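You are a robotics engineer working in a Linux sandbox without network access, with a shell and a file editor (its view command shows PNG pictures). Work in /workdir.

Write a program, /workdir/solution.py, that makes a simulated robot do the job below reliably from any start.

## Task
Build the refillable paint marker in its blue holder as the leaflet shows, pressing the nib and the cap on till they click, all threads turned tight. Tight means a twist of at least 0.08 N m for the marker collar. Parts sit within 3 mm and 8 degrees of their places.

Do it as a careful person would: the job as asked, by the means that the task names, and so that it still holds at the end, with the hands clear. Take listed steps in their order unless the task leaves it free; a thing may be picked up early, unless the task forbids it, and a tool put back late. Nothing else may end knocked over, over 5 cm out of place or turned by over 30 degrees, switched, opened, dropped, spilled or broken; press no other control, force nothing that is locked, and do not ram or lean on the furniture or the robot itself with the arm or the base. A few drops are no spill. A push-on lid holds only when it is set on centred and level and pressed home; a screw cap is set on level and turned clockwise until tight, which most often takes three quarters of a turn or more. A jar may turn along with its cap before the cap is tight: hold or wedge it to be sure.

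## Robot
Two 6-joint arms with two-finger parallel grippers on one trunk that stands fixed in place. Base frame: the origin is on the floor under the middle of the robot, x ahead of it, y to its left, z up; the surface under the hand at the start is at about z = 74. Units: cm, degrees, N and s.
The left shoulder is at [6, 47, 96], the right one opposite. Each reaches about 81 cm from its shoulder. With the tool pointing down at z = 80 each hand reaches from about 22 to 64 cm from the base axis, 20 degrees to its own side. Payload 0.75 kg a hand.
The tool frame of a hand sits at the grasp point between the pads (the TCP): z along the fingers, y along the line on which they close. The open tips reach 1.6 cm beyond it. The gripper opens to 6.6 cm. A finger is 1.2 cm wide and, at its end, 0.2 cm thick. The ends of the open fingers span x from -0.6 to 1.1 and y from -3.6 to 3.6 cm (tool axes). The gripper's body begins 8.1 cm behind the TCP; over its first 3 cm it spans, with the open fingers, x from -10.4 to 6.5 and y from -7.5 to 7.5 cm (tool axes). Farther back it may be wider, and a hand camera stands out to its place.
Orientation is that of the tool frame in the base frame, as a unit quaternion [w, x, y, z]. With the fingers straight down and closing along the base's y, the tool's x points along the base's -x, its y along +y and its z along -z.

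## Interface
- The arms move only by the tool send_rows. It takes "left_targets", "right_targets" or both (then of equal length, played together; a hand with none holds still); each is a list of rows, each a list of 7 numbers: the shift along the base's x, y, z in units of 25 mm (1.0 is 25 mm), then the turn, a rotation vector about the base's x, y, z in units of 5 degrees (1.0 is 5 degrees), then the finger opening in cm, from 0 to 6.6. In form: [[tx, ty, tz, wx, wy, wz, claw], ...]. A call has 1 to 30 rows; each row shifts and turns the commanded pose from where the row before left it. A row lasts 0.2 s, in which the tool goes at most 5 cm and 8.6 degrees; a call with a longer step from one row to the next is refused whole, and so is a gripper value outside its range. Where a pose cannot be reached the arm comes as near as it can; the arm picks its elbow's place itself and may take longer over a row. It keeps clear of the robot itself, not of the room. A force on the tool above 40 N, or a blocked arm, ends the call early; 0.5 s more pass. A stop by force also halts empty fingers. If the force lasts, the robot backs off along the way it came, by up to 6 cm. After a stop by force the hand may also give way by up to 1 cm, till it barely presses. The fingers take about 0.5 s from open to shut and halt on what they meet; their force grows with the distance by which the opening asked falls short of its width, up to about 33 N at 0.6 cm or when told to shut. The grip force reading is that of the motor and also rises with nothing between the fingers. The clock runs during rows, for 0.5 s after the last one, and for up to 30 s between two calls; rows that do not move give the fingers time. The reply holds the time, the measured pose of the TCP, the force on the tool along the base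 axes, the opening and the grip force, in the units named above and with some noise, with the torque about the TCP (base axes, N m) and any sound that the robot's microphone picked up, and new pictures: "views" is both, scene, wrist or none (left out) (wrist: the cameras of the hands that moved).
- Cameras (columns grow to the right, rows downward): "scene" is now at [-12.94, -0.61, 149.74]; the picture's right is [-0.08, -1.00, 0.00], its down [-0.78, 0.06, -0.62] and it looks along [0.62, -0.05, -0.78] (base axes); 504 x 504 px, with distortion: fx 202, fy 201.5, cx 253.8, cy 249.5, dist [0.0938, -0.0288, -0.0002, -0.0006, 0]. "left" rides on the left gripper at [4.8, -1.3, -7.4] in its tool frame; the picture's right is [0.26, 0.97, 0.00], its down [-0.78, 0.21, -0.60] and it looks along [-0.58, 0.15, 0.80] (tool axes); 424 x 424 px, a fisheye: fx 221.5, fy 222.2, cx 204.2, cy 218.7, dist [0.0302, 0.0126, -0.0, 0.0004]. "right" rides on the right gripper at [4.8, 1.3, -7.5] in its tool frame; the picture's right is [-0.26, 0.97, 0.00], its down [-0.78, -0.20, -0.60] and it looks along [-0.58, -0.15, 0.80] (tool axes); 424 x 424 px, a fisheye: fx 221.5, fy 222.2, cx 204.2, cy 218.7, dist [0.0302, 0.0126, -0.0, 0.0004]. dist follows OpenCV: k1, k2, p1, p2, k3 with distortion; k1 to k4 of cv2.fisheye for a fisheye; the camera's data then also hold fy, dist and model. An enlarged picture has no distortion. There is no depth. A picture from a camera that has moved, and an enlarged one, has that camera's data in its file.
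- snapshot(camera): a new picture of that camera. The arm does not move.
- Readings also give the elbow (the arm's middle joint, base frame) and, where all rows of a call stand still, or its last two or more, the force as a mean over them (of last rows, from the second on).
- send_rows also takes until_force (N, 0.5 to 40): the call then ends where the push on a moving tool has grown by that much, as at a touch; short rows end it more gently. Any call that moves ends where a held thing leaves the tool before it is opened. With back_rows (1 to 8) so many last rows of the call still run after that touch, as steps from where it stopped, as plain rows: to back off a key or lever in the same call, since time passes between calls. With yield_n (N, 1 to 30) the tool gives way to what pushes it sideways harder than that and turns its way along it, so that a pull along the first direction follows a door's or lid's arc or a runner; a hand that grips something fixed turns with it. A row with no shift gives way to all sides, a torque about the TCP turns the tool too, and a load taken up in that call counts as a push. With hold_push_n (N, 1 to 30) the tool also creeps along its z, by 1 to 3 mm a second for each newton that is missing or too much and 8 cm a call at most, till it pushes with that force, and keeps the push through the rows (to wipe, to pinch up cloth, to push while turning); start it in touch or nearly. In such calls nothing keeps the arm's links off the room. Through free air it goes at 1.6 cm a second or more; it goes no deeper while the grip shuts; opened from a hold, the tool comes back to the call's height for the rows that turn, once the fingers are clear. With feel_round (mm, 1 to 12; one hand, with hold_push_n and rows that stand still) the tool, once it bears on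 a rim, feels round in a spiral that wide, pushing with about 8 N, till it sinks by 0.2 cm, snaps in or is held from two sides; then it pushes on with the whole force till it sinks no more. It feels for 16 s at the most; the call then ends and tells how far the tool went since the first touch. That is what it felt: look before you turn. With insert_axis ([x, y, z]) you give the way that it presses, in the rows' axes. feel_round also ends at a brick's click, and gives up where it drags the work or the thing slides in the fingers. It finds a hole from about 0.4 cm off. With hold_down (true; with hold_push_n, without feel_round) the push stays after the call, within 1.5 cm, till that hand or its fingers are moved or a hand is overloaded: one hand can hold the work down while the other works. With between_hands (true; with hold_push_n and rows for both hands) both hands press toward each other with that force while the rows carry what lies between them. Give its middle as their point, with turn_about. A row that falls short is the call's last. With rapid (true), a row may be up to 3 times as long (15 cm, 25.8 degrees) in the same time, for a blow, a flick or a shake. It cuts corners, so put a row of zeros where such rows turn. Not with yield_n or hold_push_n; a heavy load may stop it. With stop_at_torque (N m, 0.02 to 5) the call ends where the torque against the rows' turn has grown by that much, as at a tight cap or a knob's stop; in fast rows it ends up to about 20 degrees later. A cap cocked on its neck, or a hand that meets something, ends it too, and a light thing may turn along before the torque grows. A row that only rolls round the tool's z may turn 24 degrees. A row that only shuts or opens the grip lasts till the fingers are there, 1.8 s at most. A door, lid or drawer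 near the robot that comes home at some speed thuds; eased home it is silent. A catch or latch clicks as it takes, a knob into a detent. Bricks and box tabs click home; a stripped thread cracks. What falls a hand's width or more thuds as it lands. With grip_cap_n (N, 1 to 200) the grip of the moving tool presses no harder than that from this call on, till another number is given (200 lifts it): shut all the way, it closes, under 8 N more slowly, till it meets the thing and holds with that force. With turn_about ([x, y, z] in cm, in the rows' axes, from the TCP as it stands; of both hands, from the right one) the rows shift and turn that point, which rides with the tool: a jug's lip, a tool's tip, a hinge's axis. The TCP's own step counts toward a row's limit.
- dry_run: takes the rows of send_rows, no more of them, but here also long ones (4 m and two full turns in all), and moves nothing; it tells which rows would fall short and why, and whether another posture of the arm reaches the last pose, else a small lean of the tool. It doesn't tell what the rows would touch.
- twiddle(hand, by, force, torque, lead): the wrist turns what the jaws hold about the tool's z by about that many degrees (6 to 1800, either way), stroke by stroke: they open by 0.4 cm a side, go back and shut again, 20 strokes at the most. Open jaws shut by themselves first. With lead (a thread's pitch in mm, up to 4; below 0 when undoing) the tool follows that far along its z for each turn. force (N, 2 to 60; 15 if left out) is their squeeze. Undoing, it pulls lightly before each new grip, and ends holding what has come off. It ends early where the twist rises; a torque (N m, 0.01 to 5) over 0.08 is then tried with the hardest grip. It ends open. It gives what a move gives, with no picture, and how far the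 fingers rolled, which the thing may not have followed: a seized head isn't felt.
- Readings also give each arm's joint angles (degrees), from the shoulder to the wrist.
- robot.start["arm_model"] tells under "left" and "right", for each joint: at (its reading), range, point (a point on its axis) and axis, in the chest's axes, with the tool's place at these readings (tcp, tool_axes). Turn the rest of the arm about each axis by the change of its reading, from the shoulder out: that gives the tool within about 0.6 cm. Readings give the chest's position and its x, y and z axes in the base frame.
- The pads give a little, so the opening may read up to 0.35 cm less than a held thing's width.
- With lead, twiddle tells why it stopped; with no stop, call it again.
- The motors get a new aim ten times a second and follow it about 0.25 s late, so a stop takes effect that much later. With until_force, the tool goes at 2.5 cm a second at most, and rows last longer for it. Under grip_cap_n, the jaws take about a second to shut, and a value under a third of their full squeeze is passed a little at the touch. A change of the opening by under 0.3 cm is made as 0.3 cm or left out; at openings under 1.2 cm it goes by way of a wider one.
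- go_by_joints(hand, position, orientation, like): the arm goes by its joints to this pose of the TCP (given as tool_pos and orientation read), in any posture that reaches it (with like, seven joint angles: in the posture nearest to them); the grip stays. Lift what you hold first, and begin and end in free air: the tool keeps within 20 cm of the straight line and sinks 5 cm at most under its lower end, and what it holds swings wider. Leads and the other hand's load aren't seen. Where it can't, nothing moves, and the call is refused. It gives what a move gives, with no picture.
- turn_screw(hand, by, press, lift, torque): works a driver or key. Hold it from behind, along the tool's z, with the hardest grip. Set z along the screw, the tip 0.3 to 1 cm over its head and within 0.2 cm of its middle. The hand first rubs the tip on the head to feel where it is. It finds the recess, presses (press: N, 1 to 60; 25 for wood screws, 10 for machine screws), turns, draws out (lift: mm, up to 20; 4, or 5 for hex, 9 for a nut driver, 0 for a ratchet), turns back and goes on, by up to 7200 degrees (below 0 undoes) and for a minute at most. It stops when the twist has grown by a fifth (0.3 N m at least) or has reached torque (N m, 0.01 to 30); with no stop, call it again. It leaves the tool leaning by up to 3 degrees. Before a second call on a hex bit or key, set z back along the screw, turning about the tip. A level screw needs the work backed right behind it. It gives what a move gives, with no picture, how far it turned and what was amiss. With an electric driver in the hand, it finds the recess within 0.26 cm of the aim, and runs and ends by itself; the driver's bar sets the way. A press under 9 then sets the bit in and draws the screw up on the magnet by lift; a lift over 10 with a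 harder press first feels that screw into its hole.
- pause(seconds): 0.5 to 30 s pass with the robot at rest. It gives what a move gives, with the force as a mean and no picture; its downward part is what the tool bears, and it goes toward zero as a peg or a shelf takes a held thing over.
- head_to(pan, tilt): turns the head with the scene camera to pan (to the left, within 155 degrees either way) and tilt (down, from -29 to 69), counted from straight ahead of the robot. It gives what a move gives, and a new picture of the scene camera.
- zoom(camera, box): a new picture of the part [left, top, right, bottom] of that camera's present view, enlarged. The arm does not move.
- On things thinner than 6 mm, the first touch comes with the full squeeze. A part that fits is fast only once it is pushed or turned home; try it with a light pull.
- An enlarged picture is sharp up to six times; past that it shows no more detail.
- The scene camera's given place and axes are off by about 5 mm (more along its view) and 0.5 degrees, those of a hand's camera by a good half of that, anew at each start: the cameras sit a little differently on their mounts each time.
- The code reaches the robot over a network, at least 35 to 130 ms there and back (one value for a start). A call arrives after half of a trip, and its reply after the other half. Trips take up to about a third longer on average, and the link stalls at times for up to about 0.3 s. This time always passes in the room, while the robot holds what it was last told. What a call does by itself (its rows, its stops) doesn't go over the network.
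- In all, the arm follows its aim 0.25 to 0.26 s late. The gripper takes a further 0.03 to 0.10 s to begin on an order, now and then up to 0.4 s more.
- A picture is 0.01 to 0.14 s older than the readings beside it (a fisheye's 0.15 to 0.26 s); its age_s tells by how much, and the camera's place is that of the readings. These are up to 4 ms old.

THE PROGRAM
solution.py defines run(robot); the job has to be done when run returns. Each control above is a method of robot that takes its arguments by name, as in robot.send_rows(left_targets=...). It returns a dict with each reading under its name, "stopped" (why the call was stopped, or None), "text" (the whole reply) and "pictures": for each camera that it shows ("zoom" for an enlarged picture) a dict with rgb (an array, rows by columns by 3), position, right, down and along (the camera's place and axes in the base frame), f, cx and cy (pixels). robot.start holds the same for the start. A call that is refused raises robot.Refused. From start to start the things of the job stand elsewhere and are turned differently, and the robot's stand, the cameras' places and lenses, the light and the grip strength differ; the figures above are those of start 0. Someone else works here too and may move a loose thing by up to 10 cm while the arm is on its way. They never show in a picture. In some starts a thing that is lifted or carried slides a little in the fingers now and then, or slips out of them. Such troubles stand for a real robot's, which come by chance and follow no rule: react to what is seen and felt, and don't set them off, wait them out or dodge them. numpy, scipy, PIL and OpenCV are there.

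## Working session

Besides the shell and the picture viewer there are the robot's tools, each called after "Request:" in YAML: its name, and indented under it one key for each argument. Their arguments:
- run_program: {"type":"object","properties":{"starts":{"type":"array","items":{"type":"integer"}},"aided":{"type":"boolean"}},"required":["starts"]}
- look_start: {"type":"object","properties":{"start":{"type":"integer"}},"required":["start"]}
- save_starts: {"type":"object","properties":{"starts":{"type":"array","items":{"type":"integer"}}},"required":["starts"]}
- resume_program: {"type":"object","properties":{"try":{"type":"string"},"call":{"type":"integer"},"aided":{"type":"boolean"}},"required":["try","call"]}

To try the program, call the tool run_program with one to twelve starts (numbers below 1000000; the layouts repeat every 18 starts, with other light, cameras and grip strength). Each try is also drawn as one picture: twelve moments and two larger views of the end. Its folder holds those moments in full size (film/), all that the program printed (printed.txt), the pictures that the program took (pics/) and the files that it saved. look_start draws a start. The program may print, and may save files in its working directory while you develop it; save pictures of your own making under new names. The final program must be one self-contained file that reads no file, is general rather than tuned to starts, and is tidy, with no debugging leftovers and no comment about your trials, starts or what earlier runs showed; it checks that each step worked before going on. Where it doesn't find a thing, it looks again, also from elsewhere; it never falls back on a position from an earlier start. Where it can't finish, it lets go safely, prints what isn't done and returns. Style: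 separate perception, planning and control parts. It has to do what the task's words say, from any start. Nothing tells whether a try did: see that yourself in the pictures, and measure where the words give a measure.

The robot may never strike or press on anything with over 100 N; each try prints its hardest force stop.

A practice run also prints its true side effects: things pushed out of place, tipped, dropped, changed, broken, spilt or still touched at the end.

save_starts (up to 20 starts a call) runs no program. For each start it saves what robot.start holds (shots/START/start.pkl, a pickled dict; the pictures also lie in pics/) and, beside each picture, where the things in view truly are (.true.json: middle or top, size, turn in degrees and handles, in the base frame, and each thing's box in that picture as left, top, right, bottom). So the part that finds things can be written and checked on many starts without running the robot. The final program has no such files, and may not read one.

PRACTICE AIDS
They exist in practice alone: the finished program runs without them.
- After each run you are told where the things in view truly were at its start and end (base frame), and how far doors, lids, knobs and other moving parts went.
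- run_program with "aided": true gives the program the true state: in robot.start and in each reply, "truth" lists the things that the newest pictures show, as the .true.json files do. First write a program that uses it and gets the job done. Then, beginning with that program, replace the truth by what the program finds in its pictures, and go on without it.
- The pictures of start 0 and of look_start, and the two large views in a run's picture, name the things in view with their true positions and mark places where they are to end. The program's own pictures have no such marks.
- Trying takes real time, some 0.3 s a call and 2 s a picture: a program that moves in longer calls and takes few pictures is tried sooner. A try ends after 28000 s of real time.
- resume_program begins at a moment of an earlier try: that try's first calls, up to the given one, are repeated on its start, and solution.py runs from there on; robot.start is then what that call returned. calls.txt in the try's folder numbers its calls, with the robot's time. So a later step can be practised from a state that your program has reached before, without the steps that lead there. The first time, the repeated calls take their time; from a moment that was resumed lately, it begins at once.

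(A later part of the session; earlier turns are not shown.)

```bash
cd /workdir && cat src/10_models.py
```

```text
# ======================================================================
# Models: shapes of the things and of the robot
# ======================================================================

class Solid:
    """A round or six-sided solid about the z axis.

    Its profile runs from the foot outward, up and inward again. Each point of it is
    (radius, height, whether an edge shows there, colour of the face that follows)."""
    CELL = 0.02
    FLATS = heading(np.array([30.0, 90.0, 150.0]))[:, :2]

    def __init__(self, profile, hexagon=False):
        self.hexagon = hexagon
        self.rz = np.array([p[:2] for p in profile], float)
        self.marked = [p[2] for p in profile]
        self.colours = [p[3] for p in profile]
        step = np.roll(self.rz, -1, axis=0) - self.rz
        self.lengths = np.linalg.norm(step, axis=1)
        self.normals = unit(np.c_[step[:, 1], -step[:, 0]])
        self.low, self.high = self.rz[:, 1].min(), self.rz[:, 1].max()
        self.radius = self.rz[:, 0].max() * (1.155 if hexagon else 1)
        cells = np.round((self.rz - [0, self.low]) / self.CELL).astype(np.int32) + [0, 2]
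        grid = np.zeros(cells.max(axis=0)[::-1] + 4, np.uint8)
        cv2.fillPoly(grid, [cells], 1)
        self.grid = cv2.erode(grid, np.ones((3, 3), np.uint8)) > 0
        self.hull = np.concatenate([self.ring(r, z, np.arange(18) * np.pi / 9)[0] for r, z in self.rz])
        self.shell = np.concatenate([
            self.ring(r, z, np.linspace(0, 2 * np.pi, int(r * 45) + 2))[0]
            for start, run, length in zip(self.rz, step, self.lengths)
            for r, z in np.linspace(start, start + run, int(length * 7) + 2)])

    def contains(self, points):
        flat = points[..., :2]
        r = np.abs(flat @ self.FLATS.T).max(axis=-1) if self.hexagon else np.hypot(flat[..., 0], flat[..., 1])
        column = np.minimum(r / self.CELL + 0.5, self.grid.shape[1] - 1).astype(int)
        row = np.clip((points[..., 2] - self.low) / self.CELL + 2.5, 0, self.grid.shape[0] - 1).astype(int)
        return self.grid[row, column]

    def hides(self, points, eye):
        rays = unit(eye - points)
        to_middle = np.array([0, 0, (self.low + self.high) / 2]) - points
        along = (to_middle * rays).sum(axis=1)
        chord = self.radius ** 2 + (self.high - self.low) ** 2 / 4 - (to_middle ** 2).sum(axis=1) + along ** 2
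        half = np.sqrt(np.maximum(chord, 0))
        near = (chord > 0) & (along + half > 0)
        hidden = np.zeros(len(points), bool)
        if near.any():
            first, last = np.maximum(along - half, 0.05)[near], (along + half)[near]
            t = first[:, None] + (last - first)[:, None] * np.linspace(0, 1, 70) ** 1.3
            hidden[near] = self.contains(points[near, None] + t[..., None] * rays[near, None]).any(axis=1)
        return hidden

    def ring(self, r, z, angles):
        """Points round the solid, with the outward and the running direction at each."""
        facing = np.floor(angles / (np.pi / 3)) * np.pi / 3 + np.pi / 6 if self.hexagon else angles
        out = np.stack([np.cos(facing), np.sin(facing), 0 * facing], axis=1)
        run = np.stack([-out[:, 1], out[:, 0], 0 * facing], axis=1)
        return out * r + run * (r * np.tan(angles - facing))[:, None] + UP * z, out, run

    def faces_eye(self, k, points, out, eye):
        return ((eye - points) * (out * self.normals[k, 0] + UP * self.normals[k, 1])).sum(axis=1) > 0

    def edges(self, eye, spacing):
        """Points and directions of the edges turned to the eye, and whether each lies on an outline."""
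        found = []
        for k, (r, z) in enumerate(self.rz):
            if r > 0:
                count = 6 * max(2, int(r * 1.05 / spacing))
                points, out, run = self.ring(r, z, (np.arange(count) + 0.5) * 2 * np.pi / count)
                before, after = (self.faces_eye(j, points, out, eye) for j in (k - 1, k))
                keep = (before | after) if self.marked[k] else (before ^ after)
                found.append((points[keep], run[keep], (before ^ after)[keep]))
            r2, z2 = self.rz[(k + 1) % len(self.rz)]
            count = int(self.lengths[k] / spacing + 0.5)
            if self.normals[k, 0] == 0 or r + r2 == 0 or count == 0:
                continue
            for angle, outline in self.seams(k, eye):
                ends = [self.ring(a, b, np.array([angle]))[0][0] for a, b in ((r, z), (r2, z2))]
                points = ends[0] + np.outer((np.arange(count) + 0.5) / count, ends[1] - ends[0])
                found.append((points, np.tile(unit(ends[1] - ends[0]), (count, 1)), np.full(count, outline)))
        return [np.concatenate(x) for x in zip(*found)]

    def skin(self, eye, spacing):
        """Points on the faces turned to the eye, and their colours."""
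        points, colours = [], []
        for k, (start, end) in enumerate(zip(self.rz, np.roll(self.rz, -1, axis=0))):
            rows = max(1, int(self.lengths[k] / spacing + 0.5)) * (self.lengths[k] > 0.11)
            for row in range(rows):
                r, z = start + (end - start) * (row + 0.5) / rows
                count = int(2 * np.pi * r / spacing)
                ring, out, _ = self.ring(r, z, (np.arange(count) + row / 2) * 2 * np.pi / max(count, 1))
                square = (unit(eye - ring) * (out * self.normals[k, 0] + UP * self.normals[k, 1])).sum(axis=1) > 0.4
                points.append(ring[square])
                colours += [self.colours[k]] * square.sum()
        return np.concatenate(points), np.array(colours)

    def seams(self, k, eye):
        """Angles round the axis at which face k shows a lengthwise edge."""
        (r, z), (nr, nz) = self.rz[k], self.normals[k]
        if self.hexagon:
            seen = self.faces_eye(k, *self.ring(r, z, (np.arange(6) + 0.5) * np.pi / 3)[:2], eye)
            return [(j * np.pi / 3, seen[j - 1] ^ seen[j]) for j in range(6) if seen[j - 1] or seen[j]]
        c = (nr * r - nz * (eye[2] - z)) / (nr * np.hypot(eye[0], eye[1]) + 1e-9)
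        if nr < 0 or abs(c) >= 1:
            return []
        return [(np.arctan2(eye[1], eye[0]) + s * np.arccos(c), True) for s in (1, -1)]


class Block:
    """A convex body given by its corners."""

    def __init__(self, corners):
        self.corners = np.array(corners, float)
        hull = ConvexHull(self.corners)
        self.planes = hull.equations
        self.creases = [(np.intersect1d(hull.simplices[i], hull.simplices[j]), i, j)
                        for i, near in enumerate(hull.neighbors) for j in near
                        if i < j and self.planes[i, :3] @ self.planes[j, :3] < 0.99]
        self.hull = np.concatenate([np.linspace(*self.corners[ends], 8) for ends, _, _ in self.creases])

    def hides(self, points, eye):
        depth = points @ self.planes[:, :3].T + self.planes[:, 3] + 0.01
        rate = (eye - points) @ self.planes[:, :3].T
        t = -depth / np.where(np.abs(rate) < 1e-9, 1e-9, rate)
        return np.where(rate < 0, t, 0).max(axis=1) < np.where(rate >= 0, t, 1).min(axis=1)

    def edges(self, eye, spacing):
        seen = self.planes[:, :3] @ eye + self.planes[:, 3] > 0
        found = []
        for ends, i, j in self.creases:
            a, b = self.corners[ends]
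            count = int(np.clip(np.linalg.norm(b - a) / spacing, 1, 80))
            if seen[i] or seen[j]:
                found.append((a + np.outer((np.arange(count) + 0.5) / count, b - a),
                              np.tile(unit(b - a), (count, 1)), np.full(count, seen[i] ^ seen[j])))
        return [np.concatenate(x) for x in zip(*found)]


def box(xs, ys, zs):
    return Block([(x, y, z) for x in xs for y in ys for z in zs])


def lathe(colour, *profile, hexagon=False):
    """A solid from points (radius, height), each with, if need be, SMOOTH and another colour from there on."""
    points = []
    for r, z, *more in profile:
        colour = next((m for m in more if m != SMOOTH), colour)
        points.append((r, z, SMOOTH not in more, colour))
    return Solid(points, hexagon)


SMOOTH = 'smooth'


def lying(direction):
    """The turn of a part that lies on its side with its top toward this direction."""
    return rot_z(direction) @ rot_y(90) @ rot_z(30)


@dataclass(eq=False)
class Part:
    """A part stands on its foot. In the marker, heights are those of that foot above the board: the part
    meets narrow openings at its mouths, comes to rest by its own weight at rest and is home at its seat.

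    A grip is (height on the part, how far the fingertips reach past that point, how far it lies off the pads' middle).
    Between the fingers, a soft part keeps only a share of its width, one of its squashes."""
    name: str
    solids: list
    mouths: tuple = ()
    rest: float = 0.0
    seat: float = 0.0
    grips: tuple = ()
    width: float = 0.0
    squeeze: float = 200
    stands_well: bool = True
    squashes: tuple = (1.0,)

    def __post_init__(self):
        self.height = max(s.high for s in self.solids)
        self.radius = max(s.rz[:, 0].max() for s in self.solids)
        self.hull = np.concatenate([s.hull for s in self.solids])

    def middle(self, pose):
        return apply(pose, UP * self.height / 2)

    def resting(self, rotation, place):
        """The pose in which the part, turned like this, rests on a floor with its middle over the place."""
        offset = -rotation[:, 2] * self.height / 2
        return pose_of(place + np.r_[offset[:2], -(self.hull @ rotation[2]).min()], rotation)


BARREL = Part('barrel', [
    lathe('black', (0, 0), (1.41, 0), (1.41, 2.38), (0, 2.38), hexagon=True),
    lathe('black', (0, 1), (1.395, 1), (1.395, 3.2, 'pink'), (1.395, 3.4, 'black'), (1.395, 7.38, 'pink'),
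          (1.395, 7.8, 'black'), (1.395, 8.45), (1.047, 8.5, SMOOTH), (1.047, 9.9, SMOOTH), (0.9, 9.9),
          (0.9, 2, SMOOTH), (0, 2))],
    mouths=(3.82,), rest=1.59, seat=1.59, grips=((7.0, 0.8, 0), (7.0, 0.3, 0)), width=2.77)
BALL = Part('ball', [
    lathe('steel', *[(0.6 * np.sin(a) * (0.1 < a < 3.1), 0.6 - 0.6 * np.cos(a), SMOOTH) for a in np.linspace(0, np.pi, 17)])],
    rest=11.2, seat=2.0, grips=((0.6, 0.12, 0),), width=1.2, squeeze=10, stands_well=False)
VALVE = Part('valve', [
    lathe('white', (0, 0), (0.51, 0), (0.8, 0.61, SMOOTH), (0.8, 2.2, SMOOTH), (1.025, 2.2), (1.025, 2.9, SMOOTH),
          (0.915, 3.0, SMOOTH), (0.3, 3.0, 'blue'), (0.3, 3.87, SMOOTH), (0.19, 4.0, SMOOTH), (0, 4.0))],
    mouths=(11.1,), rest=9.29, seat=9.29, grips=((2.6, 0.3, 0),), width=2.02, stands_well=False)
RING = Part('foam ring', [
    lathe('yellow', (0.45, 0), (0.757, 0), (0.757, 0.91), (0.45, 0.91), (0.37, 0.83, 'dark yellow'), (0.37, 0.08, 'yellow'))],
    mouths=(13.25,), rest=12.29, seat=12.29, grips=((0.55, 0.25, 0), (0.6, 0.2, 0.3), (0.6, 0.2, -0.3)),
    width=1.52, squeeze=3, squashes=(0.92, 0.88, 0.96, 1.0))
COLLAR = Part('collar', [
    lathe('grey', (1.2, 0), (1.4, 0), (1.46, 0.2, SMOOTH), (1.46, 1.6), (1.265, 1.62, SMOOTH), (1.265, 3.2), (0.98, 3.2),
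          (0.98, 4.5), (0.615, 4.5), (0.51, 4.4, 'dark grey'), (0.51, 3.0, SMOOTH), (1.07, 2.8, SMOOTH), (1.07, 0.15, 'grey'))],
    mouths=(12.3,), rest=11.05, seat=10.15, grips=((1.0, 0.55, 0), (1.0, 0.25, 0)), width=2.84)
NIB = Part('nib', [
    lathe('felt', (0, 0), (0.39, 0), (0.48, 0.1, SMOOTH), (0.48, 2.63, SMOOTH), (0.375, 3.07, SMOOTH),
          (0.15, 3.3, SMOOTH), (0, 3.3))],
    mouths=(14.55,), rest=13.44, seat=13.29, grips=((2.2, 0.4, 0), (2.2, 0.15, 0)), width=0.96, stands_well=False,
    squashes=(0.89, 0.94, 1.0))
CAP = Part('cap', [
    lathe('pink', (1.36, 0), (1.528, 0), (1.528, 5.42), (1.365, 5.6), (0, 5.6), (0, 5.3, 'dark pink'),
          (1.36, 5.3, SMOOTH))],
    mouths=(13.35,), rest=11.85, seat=11.72, grips=((3.4, 0.8, 0), (3.4, 0.3, 0)), width=3.02)
PARTS = [BARREL, BALL, VALVE, RING, COLLAR, NIB, CAP]
THREAD_PITCH = 0.3

# The holder's frame has its origin on the board, x away from the robot and z up.
HOLDER = [lathe('navy', (0, 0), (5.21, 0), (5.21, 1.38, SMOOTH), (5.05, 1.6, SMOOTH), (0, 1.6)),
          lathe('navy', (0, 1), (1.83, 1, SMOOTH), (1.83, 1.61), (1.83, 3.82), (1.46, 3.82), (1.46, 1.2, SMOOTH),
                (0, 1.2), hexagon=True)]
BOARD_X, BOARD_Y, BOARD_THICKNESS = (-18.0, 8.0), (-22.5, 22.5), 1.2
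BOARD = box(BOARD_X, BOARD_Y, (-BOARD_THICKNESS, 0))
PEDESTAL_PLACE, PEDESTAL_SEAT = (-12.0, 14.0), 1.0
STANDS = [(lathe('wood', (hole, 0), (radius, 0), (radius, height), (hole, height)), pose_of([x, y, 0]))
          for x, y, hole, radius, height in ((-5, 19, 0.85, 1.65, 2.4), (-5, -19, 0.5, 1.3, 1.6),
                                             (*PEDESTAL_PLACE, 0.45, 0.8, 1.2))]

# The leaflet's frame has its origin in the middle of its lower edge, y along that edge and z up the sheet.
LEAFLET_WIDTH, LEAFLET_LENGTH, LEAFLET_LEAN = 42.0, 29.7, 28.0
LEAFLET = box((-0.6, 3.0), (-LEAFLET_WIDTH / 2 - 1.2, LEAFLET_WIDTH / 2 + 1.2), (-0.3, LEAFLET_LENGTH + 1))

PLATE_EDGE, PLATE_TOP = 19.5, 84.0


def placed(solids, pose=np.eye(4)):
    """A body is a list of solids, each with its pose."""
    return [(solid, pose) for solid in solids]


def carried(body, pose):
    return [(solid, pose @ own) for solid, own in body]


@dataclass
class Scene:
    """What is known of the things on the table. Loose parts have poses, fitted ones heights in the marker."""
    board: np.ndarray
    holder: np.ndarray
    leaflet: np.ndarray = None
    loose: dict = field(default_factory=dict)
    fitted: dict = field(default_factory=dict)

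    @property
    def table(self):
        return self.board[2, 3] - BOARD_THICKNESS

    def on_board(self, points):
        x, y, _ = np.moveaxis(apply(inverse(self.board), points), -1, 0)
        return (x > BOARD_X[0]) & (x < BOARD_X[1]) & (y > BOARD_Y[0]) & (y < BOARD_Y[1])

    def floor(self, points):
        """The height at which a thing rests at these points."""
        def near(pose, radius):
            return np.linalg.norm((points - pose[:3, 3])[..., :2], axis=-1) < radius

        return (self.table + BOARD_THICKNESS * self.on_board(points) + HOLDER[0].high * near(self.holder, HOLDER[0].radius)
                + PEDESTAL_SEAT * near(self.board @ STANDS[-1][1], STANDS[-1][0].radius))

    def marker(self, but=None):
        """The holder with what has been built in it, in the holder's frame."""
        return placed(HOLDER) + [pair for part, height in self.fitted.items() if part not in (but, BALL)
                                 for pair in placed(part.solids, pose_of(UP * height))]

    def fixtures(self):
        """The body of the board with its stands and of the marker."""
        return carried(placed([BOARD]) + STANDS, self.board) + carried(self.marker(), self.holder)

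    def surroundings(self, but=None):
        """Everything that may hide a part."""
        return self.fixtures() + self.loose_bodies(but) + placed([] if self.leaflet is None else [LEAFLET], self.leaflet)

    def neighbours(self, part):
        """What stands round a loose part, without what that may rest on."""
        return self.loose_bodies(part) + carried(self.marker()[1:], self.holder)

    def loose_bodies(self, but=None):
        return [pair for part, pose in self.loose.items() if part is not but for pair in placed(part.solids, pose)]

    @property
    def top(self):
        """The height of the marker above the board."""
        return max(solid.high + pose[2, 3] for solid, pose in self.marker())


FINGERTIP, PAD_X = 1.56, 0.35
TIP = np.array([PAD_X, 0, FINGERTIP])


def finger(side, opening, back=-3.5, margin=0.0):
    """One finger in the tool frame, from its tip to the given z."""
    tip = [(PAD_X + s * (0.494 + margin), y, FINGERTIP + margin) for s in (-1, 1) for y in (-margin, 0.188 + margin)]
    root = [(PAD_X + s * (w + margin), y, -3.5) for s in (-1, 1)
            for w, y in ((2.305, 0.504 - margin), (1.514, 2.364 + margin))]
    tip, root = np.array(tip), np.array(root)
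    root = tip + (root - tip) * (FINGERTIP - back) / (FINGERTIP + 3.5)
    return Block((np.r_[tip, root] + [0, opening / 2, 0]) * [1, side, 1])


class Linkage:
    """The links of one arm, and how its joint readings map to the true pose of the tool.

    Joints are taken in the order waist, shoulder, elbow, forearm roll, wrist pitch, tool roll."""
    UPPER_ARM, FOREARM, HAND = np.array([5.955, 0, 30.0]), 30.0, 19.97
    ERROR_SPREAD = np.r_[[3.0] * 6, [1.0] * 3, [0.3] * 2, [1.0] * 2, [0.08] * 3, [0.3] * 3]

    def __init__(self, shoulder):
        self.shoulder = np.array(shoulder, float)
        self.sightings = []
        self.set_errors(np.zeros(len(self.ERROR_SPREAD)))

    def set_errors(self, errors):
        self.errors = errors
        self.base = moved(np.eye(4), np.r_[errors[6:11], 0], self.shoulder)
        self.flange = moved(np.eye(4), errors[13:], np.zeros(3))

    def nominal_pose(self, q):
        upper = rot_z(q[..., 0]) @ rot_y(q[..., 1])
        fore = upper @ rot_y(q[..., 2])
        tool = fore @ rot_z(q[..., 3]) @ rot_y(q[..., 4]) @ rot_z(q[..., 5])
        return pose_of(self.shoulder + upper @ self.UPPER_ARM + fore[..., 2] * self.FOREARM
                       + tool[..., 2] * self.HAND, tool)

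    def nominal_joints(self, pose):
        """Joints with the elbow up and the wrist bent forward; a pose out of reach gives a straight elbow."""
        wrist = pose[..., :3, 3] - pose[..., :3, 2] * self.HAND - self.shoulder
        out, up = np.hypot(wrist[..., 0], wrist[..., 1]), wrist[..., 2]
        upper, crank = np.linalg.norm(self.UPPER_ARM), np.arctan2(self.UPPER_ARM[0], self.UPPER_ARM[2])
        bend = np.arccos(np.clip((out ** 2 + up ** 2 - upper ** 2 - self.FOREARM ** 2)
                                 / (2 * upper * self.FOREARM), -1, 1))
        lean = np.arctan2(out, up) - np.arctan2(self.FOREARM * np.sin(bend), upper + self.FOREARM * np.cos(bend))
        waist, shoulder, elbow = azimuth(wrist), np.degrees(lean - crank), np.degrees(bend + crank)
        hand = rot_y(-shoulder - elbow) @ rot_z(-waist) @ pose[..., :3, :3]
        return np.stack([waist, shoulder, elbow, azimuth(hand[..., 2]),
                         np.degrees(np.arccos(np.clip(hand[..., 2, 2], -1, 1))),
                         np.degrees(np.arctan2(hand[..., 2, 1], -hand[..., 2, 0]))], axis=-1)

    def offsets(self, q):
        upper, fore = np.sin(np.radians(q[..., 1])), np.sin(np.radians(q[..., 1] + q[..., 2]))
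        offsets = np.zeros(q.shape) + self.errors[:6]
        offsets[..., 1] += self.errors[11] * (upper + 0.6 * fore)
        offsets[..., 2] += self.errors[12] * fore
        return offsets

    def pose(self, q):
        return self.base @ self.nominal_pose(q + self.offsets(q)) @ self.flange

    def joints(self, pose):
        true = self.nominal_joints(inverse(self.base) @ pose @ inverse(self.flange))
        return true - self.offsets(true - self.offsets(true))

    def learn(self, q, seen, doubt):
        """Takes in that the tool was seen at this pose while the joints read q."""
        self.sightings.append((q, seen, np.hypot(2 * doubt, np.repeat([0.08, 0.2], 3))))
        readings, poses, doubts = (np.array(x) for x in zip(*self.sightings))

        def misfit(errors):
            self.set_errors(errors)
            model = self.pose(readings)
            turn = to_rotvec(model[:, :3, :3] @ poses[:, :3, :3].transpose(0, 2, 1))
            miss = np.c_[(model - poses)[:, :3, 3], turn] / doubts
            return np.r_[miss.ravel() / (1 + (miss.ravel() / 3) ** 2) ** 0.25, errors / self.ERROR_SPREAD]

        self.set_errors(least_squares(misfit, self.errors, x_scale=self.ERROR_SPREAD, max_nfev=30).x)
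```

```bash
cd /workdir && cat src/40_control.py src/27_closeup.py
```

```text
# ======================================================================
# Control
# ======================================================================

class Setback(Exception):
    """A step did not work."""


class Lag:
    """How far each joint's aim has to lead it: a sag, and a play in the sense of its motion."""
    SCATTER = np.array([0.07, 0.12, 0.15, 0.1, 0.15, 0.15])
    PLAY = np.array([0.15, 0.7, 0.45, 0.1, 0.2, 0.2])

    def __init__(self):
        self.values = np.c_[[0, -0.9, -0.5, 0, 0, 0], self.PLAY]
        self.doubt = np.zeros((6, 2, 2))
        self.loosen(1.0, 1.0)

    def loosen(self, sag, play=0.0):
        self.doubt[:, 0, 0] += (sag * self.PLAY) ** 2
        self.doubt[:, 1, 1] += (0.5 * play * self.PLAY) ** 2

    def lead(self, sense):
        return self.values[:, 0] + sense * self.values[:, 1]

    def note(self, lag, sense, slid):
        surprise = lag - self.lead(sense)
        telling = (sense != 0) & (slid | (surprise * sense > 0))
        row = np.c_[np.ones(6), sense]
        spread = np.einsum('jab,jb->ja', self.doubt, row)
        gain = spread / ((spread * row).sum(axis=1) + self.SCATTER ** 2)[:, None] * telling[:, None]
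        self.values += gain * surprise[:, None]
        self.values[:, 1] = np.clip(self.values[:, 1], 0.2 * self.PLAY, 2.5 * self.PLAY)
        self.doubt -= gain[:, :, None] * spread[:, None, :]


class Arm:
    """Moves one arm by its joints. They stick, so each is aimed past its goal by the lag that it has shown."""
    ROW_UNITS = np.repeat([2.5, 5.0], 3)
    STIFFNESS = np.array([43.0, 265.0, 227.0, 10.4, 37.1, 10.4])
    NEGLIGIBLE = np.array([0.025, 0.06, 0.08, 0.1, 0.08, 0.15])

    def __init__(self, robot, side):
        self.robot, self.side = robot, side
        self.reply = robot.start
        self.links = Linkage(robot.start['arm_model'][side]['point'][1] + np.array(robot.start['chest position']))
        self.lag = Lag()
        self.aim, self.aim_known = self.joints, False
        self.opening = min(self.width, WIDE_OPEN)
        self.load, self.hold = None, None
        self.parked, self.wood, self.clicked = False, None, False
        self.lens = View(robot.start['pictures'][side])
        self.mount = inverse(self.links.nominal_pose(self.joints)) @ self.lens.pose
        self.mount = fit_mount([(robot.start['pictures'][side], self.width)], self.mount)

    @property
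    def joints(self):
        w, x, y, z = self.reply[self.side + '_orientation']
        return self.links.nominal_joints(pose_of(self.reply[self.side + '_tool_pos'],
                                                 Rotation.from_quat([x, y, z, w]).as_matrix()))

    @property
    def pose(self):
        return self.links.pose(self.joints)

    @property
    def width(self):
        return self.reply[self.side + '_gripper_width']

    @property
    def holding(self):
        """Whether the fingers are as far apart as the load asks."""
        return self.load is not None and -0.55 < self.width - self.load.width < 0.3

    def hears(self, *sounds):
        return any(sound in str(self.reply.get('heard')) for sound in sounds)

    def hiders(self, with_load=True):
        load = placed(self.load.solids, self.pose @ self.hold) if self.load and with_load else []
        return finger_hiders(self.pose, self.width) + load

    def load_points(self):
        return apply(self.hold, self.load.hull[::2]) if self.load else np.zeros((0, 3))

    def send(self, aims, **options):
        """Sends one row for each set of joint aims."""
        poses = self.links.nominal_pose(np.array([self.aim, *aims]))
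        rows = [np.r_[twist_between(a, b) / self.ROW_UNITS, self.opening].tolist() for a, b in zip(poses, poses[1:])]
        for first in range(0, len(rows), 30):
            self.reply = self.robot.send_rows(**{self.side + '_targets': rows[first:first + 30]}, **options)
            self.aim = aims[min(first + 30, len(rows)) - 1]
            self.clicked = (self.clicked or self.hears('snap', 'click')) and not self.hears('pop')
            if self.reply['stopped']:
                self.aim, self.aim_known = self.joints + self.lag.lead(0), False
                self.lag.loosen(1.0)
                raise Setback(f"the {self.side} arm stopped: {self.reply['stopped']}")

    def stepped(self, aims):
        """The way through the aims, cut into rows of a length that the robot takes."""
        rows = []
        for start, end in zip([self.aim, *aims], aims):
            poses = self.links.nominal_pose(np.linspace(start, end, 9))
            shift = 8 * np.linalg.norm(np.diff(poses[:, :3, 3], axis=0), axis=1).max()
            turn = 8 * np.linalg.norm(to_rotvec(poses[1:, :3, :3] @ poses[:-1, :3, :3].transpose(0, 2, 1)), axis=1).max()
            count = int(np.ceil(max(shift / 3.5, turn / 7.5, np.abs(end - start).max() / 9, 1)))
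            rows += list(np.linspace(start, end, count + 1)[1:])
        return rows

    def follow(self, goals, free=True, rest=0, **options):
        """Goes through the joint goals and rests for some rows; free tells that nothing is touched on the way."""
        before, goals = self.joints, np.array(goals)
        sense, turning, aims = np.zeros(6), before, []
        for goal in goals:
            going = np.abs(goal - turning) > self.NEGLIGIBLE
            sense, turning = np.where(going, np.sign(goal - turning), sense), np.where(going, goal, turning)
            aims.append(goal + self.lag.lead(sense))
        self.send(self.stepped(aims) + aims[-1:] * rest, **options)
        change = min(0.12 + np.abs(goals[-1] - before).max() / 25, 1.0)
        self.lag.loosen(change, change)
        if free:
            self.lag.note(self.aim - self.joints, sense, (self.joints - before) * sense > 0.1)

    def slide(self, goal, pace=1.0, **options):
        """Goes along a straight line, pace cm to the row."""
        start = self.pose
        twist = twist_between(start, goal)
        count = int(np.ceil(max(np.linalg.norm(twist[:3]) / pace, np.linalg.norm(twist[3:]) / 6, 3)))
        line = np.array([moved(start, twist * k / count, start[:3, 3]) for k in range(1, count + 1)])
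        self.follow(self.links.joints(line), **options)

    def settle(self, goal, sideways=0.06, upright=0.12, point=np.zeros(3), tries=6):
        """Corrects the arm till a point of the tool is near enough to where the goal pose has it."""
        for _ in range(tries):
            miss = apply(self.pose, point) - apply(goal, point)
            if np.hypot(miss[0], miss[1]) < sideways and abs(miss[2]) < upright:
                return
            self.slide(goal, pace=0.5)

    def levers(self, point):
        """How far a point of the tool moves for a degree of each joint."""
        q = self.joints
        here = apply(self.links.pose(q), point)
        return np.array([(apply(self.links.pose(q + 0.01 * e), point) - here) * 100 for e in np.eye(6)])

    def press(self, point, most, deepest):
        """Bears straight down at a point of the tool, harder and harder, till something clicks, the force
        reads most or the point has sunk by deepest. Tells whether that force was borne."""
        q, start = self.joints, self.pose
        sinking, *sideways = (self.links.joints(shifted(start, 0.1 * way)) * 10 - self.links.joints(start) * 10
                              for way in (-UP, *np.eye(3)[:2]))
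        give = -self.levers(point)[:, 2] * (180 / np.pi) ** 2 / 100 / self.STIFFNESS
        base, trim = q + self.lag.lead(np.clip(sinking / 0.2, -1, 1)), np.zeros(6)
        for force in np.arange(2.0, 45.0, 2.5):
            drift = apply(self.pose, point) - apply(start, point)
            trim -= 0.7 * drift[:2] @ sideways
            self.send(list(np.linspace(self.aim, base - sinking * drift[2] + give * force + trim, 4)[1:]))
            log('  press', force, apply(self.pose, point) - apply(start, point), self.reply[self.side + '_wrist_force'], self.width, self.reply.get('heard'))  # dev
            borne = self.reply[self.side + '_wrist_force'][2] > most
            if borne or self.hears('snap', 'click') or drift[2] < -deepest:
                break
        self.send(list(np.linspace(self.aim, self.joints + self.lag.lead(0), 5)[1:]))
        return borne

    def wind(self, tool, centre, angle, sink, twist):
        """Turns the tool from a pose clockwise round an upright axis, sinking. Tells whether it met that twist."""
        shares = np.linspace(0, 1, int(angle / 6) + 1)[1:]
        goals = [self.links.joints(shifted(turned(tool, rot_z(-angle * t), centre), -UP * sink * t)) for t in shares]
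        try:
            self.follow(goals, free=False, stop_at_torque=twist)
        except Setback:
            if 'torque' not in self.reply['stopped']:
                raise
            return True
        return False

    def entry_steps(self, point, target):
        """Turns of waist, shoulder and one more joint that bring a point of the tool to the target, and how
        far the point lies beside the arc along which the shoulder alone would take it there."""
        q, levers = self.joints, self.levers(point)
        outward = np.abs(levers @ unit(np.cross(levers[0], levers[1])))
        used = [0, 1, 2 if outward[3:5].max() < 0.17 else 3 + int(np.argmax(outward[3:5]))]
        steps = np.zeros(6)
        for _ in range(2):
            steps[used] += np.linalg.solve(levers[used].T, target - apply(self.links.pose(q + steps), point))
        return steps, float(np.linalg.norm((steps * [1, 0, 1, 1, 1, 1] @ levers)[:2]))

    def line_up(self, point, target, tolerance, tries=8):
        for _ in range(tries):
            steps, beside = self.entry_steps(point, target)
            if beside < tolerance:
                return
            self.follow(np.linspace(self.joints, self.joints + steps * [1, 0, 1, 1, 1, 1], 4)[1:])

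    def dip(self, point, height):
        """Lowers a point of the tool to a height with the shoulder alone, which keeps it on a known arc."""
        q = self.joints
        here, lower = (apply(self.links.pose(q + [0, turn, 0, 0, 0, 0]), point)[2] for turn in (0, 1))
        self.follow(np.linspace(q, q + [0, (height - here) / (lower - here), 0, 0, 0, 0], 6)[1:], free=False)

    def take_bearings(self):
        """Gives the robot the present aim outright, so that the rows count from a known pose again."""
        if not self.aim_known:
            pose = self.links.nominal_pose(self.aim)
            x, y, z, w = Rotation.from_matrix(pose[:3, :3]).as_quat().tolist()
            self.reply = self.robot.go_by_joints(hand=self.side, position=pose[:3, 3].tolist(), orientation=[w, x, y, z],
                                                 like=list(self.reply[self.side + '_joint angles']))
            self.aim_known = True
            self.lag = Lag()

    def grip(self, opening, force=200):
        """Opens or shuts the fingers. The robot stops once if something that they held comes loose meanwhile."""
        self.opening = float(min(opening, WIDE_OPEN))
        try:
            self.send([self.aim], grip_cap_n=force)
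        except Setback:
            self.send([self.aim], grip_cap_n=force)

    def look(self):
        return View(self.robot.snapshot(camera=self.side)['pictures'][self.side], self.pose @ self.mount)

    def look_at(self, points, margin=0.0):
        """An enlarged picture that holds the points, with a margin in cm."""
        self.lens.pose = self.pose @ self.mount
        pixels = self.lens.project(points)
        low, high = pixels.min(axis=0), pixels.max(axis=0)
        half = np.clip((high - low).max() / 2 + margin * self.lens.scale(np.mean(points, axis=0)), 36, 150)
        middle = np.clip((low + high) / 2, half, self.lens.size - half)
        reply = self.robot.zoom(camera=self.side, box=np.r_[middle - half, middle + half].tolist())
        return View(reply['pictures']['zoom'], self.lens.pose)


# ======================================================================
# Perception: close looks with a hand's camera
# ======================================================================

def locate_hand(view, tool, scene, hiders, lost):
    """Where the tool truly is, from the board and the marker in its camera's picture."""
    body, spread = scene.fixtures(), freedom(2, 5) if lost else freedom(0.5, 1)
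    starts = swing_to_edges(body, np.eye(4), view, hiders) if lost else [None]
    fit = best_fit(fit_pose(body, np.eye(4), [view], spread, tool[:3, 3], hiders, (10, 8, 6, 4, 3, 2, 2), start)
                   for start in starts)
    return Fit(inverse(fit.pose) @ tool, fit.match, fit.doubt)


def outline_match(body, view, hiders):
    """The share of a body's outline along which the view shows an edge."""
    points, normals = visible_edges(body, view, hiders)
    pixels, inside = view.project(points), outline_mask(view, body).astype(np.float32)
    outer = view.sample(inside, pixels[:, None] + normals[:, None] * np.array([[-2.5], [2.5]])).min(axis=1) < 0.5
    offsets, strengths = view.find_edges(pixels, normals, 2)
    return float(np.sum(outer & (np.abs(offsets) < 1.5) & (strengths > 1.3)) / (outer.sum() + 1))


def sight_loose(view, wood, scene, part, hiders):
    """The exact pose of a loose part that is near where the scene has it. It may point either way."""
    body, pose = placed(part.solids), scene.loose[part]
    middle, hiders = part.middle(pose), hiders + scene.neighbours(part)
    if abs(pose[2, 2]) > 0.97:
        pose, flip, tilt = turned(pose, aligning(pose[:3, 2], UP * pose[2, 2]), middle), rot_y(180), 1
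    else:
        flip, tilt = rot_z(180), 4
    ways, spread = [pose] + [turned(pose, flip, middle)] * (part not in (BALL, RING)), freedom(0.4, [tilt, tilt, 10])
    fits = []
    for way, start in ((way, start) for way in ways for start in variants(part, way)):
        start = slide_to_edges(body, start, view, middle, 1.0, (0.88, 0.92, 0.96, 1, 1.04, 1.08, 1.12), hiders)
        fit = fit_pose(body, start, [view], spread, part.middle(start), hiders, (14, 9, 6, 4, 3, 2, 2))
        seen = carried(body, fit.pose)
        fits.append((fit.match + outline_match(seen, view, hiders) + 0.3 * colour_match(seen, view, wood, hiders)
                     + 0.05 * (way is ways[0]), fit))
    log('  ways', [(round(w, 2), round(f.match, 2)) for w, f in fits])  # dev
    fit = max(fits, key=lambda pair: pair[0])[1]
    middle, ray = part.middle(fit.pose), unit(part.middle(fit.pose) - view.eye)
    gap = apply(fit.pose, part.hull)[:, 2].min() - scene.floor(middle)
    log('  gap', gap, fit.doubt)  # dev
    if abs(gap) < 0.6:
        fit.pose = shifted(fit.pose, ray * gap / -ray[2] * (1.0 if part is BALL else 0.5))
    return fit


def still_there(view, scene, part, hiders):
    """Whether the view shows a loose part where the scene has it."""
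    pose = scene.loose[part]
    fit = fit_pose(placed(part.solids), pose, [view], freedom(0.15, 1), part.middle(pose),
                   hiders + scene.neighbours(part), (14, 9, 6, 4, 3, 2, 2))
    log('  still', part.name, fit.match, part.middle(fit.pose) - part.middle(pose))  # dev
    return fit.match > 0.2


def centred(part, hold):
    """A hold as it is once the shutting fingers have set the part square in the middle between them."""
    grip, axis = apply(hold, UP * part.grips[0][0]), hold[:3, 2]
    return shifted(turned(hold, aligning(axis, axis * [1, 0, 1]), grip), [0, -grip[1], 0])


def squashed(part, direction, share):
    """The body of a part that is pressed flat along a direction of its frame, and bulges a little across it."""
    along = unit(direction * [1, 1, 0])
    across = np.cross(UP, along)
    return placed(part.solids, pose_of(rotation=np.eye(3) + (1 - share) * (np.outer(across, across) / 4 - np.outer(along, along))))


def sight_held(views, tool, part, hold, hiders):
    """The pose of a part between the fingers, which may have slid or swung there."""
    bodies, pose = [squashed(part, hold[1, :3], share) for share in part.squashes], tool @ hold
    grip, across = apply(pose, UP * part.grips[0][0]), tool[:3, 1]
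    front = unit(np.cross(across, pose[:3, 2]))
    spread = freedom([0.2, 0.06, 0.2], [1.5, 6, 3], np.c_[front, across, np.cross(front, across)])
    fits = [fit_in_turn(body, start, views, spread, grip, hiders) for body in bodies for start in variants(part, pose)]
    for good, reach, swings in ((0.78, 0.5, (0, -6, 6)), (0.5, 1.5, (0, -12, 12, -24, 24, -40, 40))):
        if best_fit(fits).match < good:
            starts = [slide_to_edges(bodies[0], turned(pose, from_rotvec(across * swing), grip), views[0], grip, reach,
                                     (0.94, 0.97, 1, 1.03, 1.06), hiders) for swing in swings]
            fits += [fit_in_turn(body, pose, views, spread * 3 * reach, grip, hiders, start)
                     for start in starts for body in bodies]
    return max(fits, key=lambda fit: fit.match - 0.1 * np.linalg.norm(part.middle(fit.pose) - part.middle(pose))
               - 0.001 * abs(twist_between(pose, fit.pose)[3:] @ pose[:3, 2]))


def sight_marker(views, scene, hiders, but=None):
    """The exact pose of the holder with what is built in it, true above all at its top."""
    body, top = scene.marker(but), apply(scene.holder, UP * scene.top)
    best = fit_in_turn(body, scene.holder, views, freedom(0.15, [0.4, 0.4, 2]), top, hiders)
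    if best.match < 0.55:
        start = slide_to_edges(body, scene.holder, views[0], top, 1.5, (0.98, 1, 1.02), hiders)
        best = best_fit([best] + [fit_in_turn(body, start @ pose_of(rotation=rot_z(turn)), views, freedom(0.15, [1, 1, 5]),
                                              apply(start, UP * scene.top), hiders) for turn in (0, -15, 15)])
    return best


def sight_fitted(view, scene, marker, part, hiders):
    """The pose of a part that sits on the marker's axis, somewhere between its seat and its mouth."""
    body, hiders = placed(part.solids), hiders + carried(scene.marker(part), marker)
    fits = [fit_pose(body, raised(marker, height), [view], freedom([0.04, 0.04, 0.3], [1.5, 1.5, 2]),
                     apply(marker, UP * (height + part.height / 2)), hiders)
            for height in np.arange(part.seat, part.mouths[0], 0.25)]
    return best_fit(fits)


def ball_in_bore(view, wood, mouth):
    """Whether a view straight down the barrel shows the ball: it shines in the bore's wall, which otherwise is black."""
    spots = view.project(mouth + np.linspace(0.3, 0.75, 10)[:, None, None] * heading(np.arange(0, 360, 10.0)))
    shine = np.percentile(view.sample(view.rgb, spots).min(axis=2), 70) / np.exp(wood.mean())
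    log('bore', shine)  # dev
    return shine > 0.17
```

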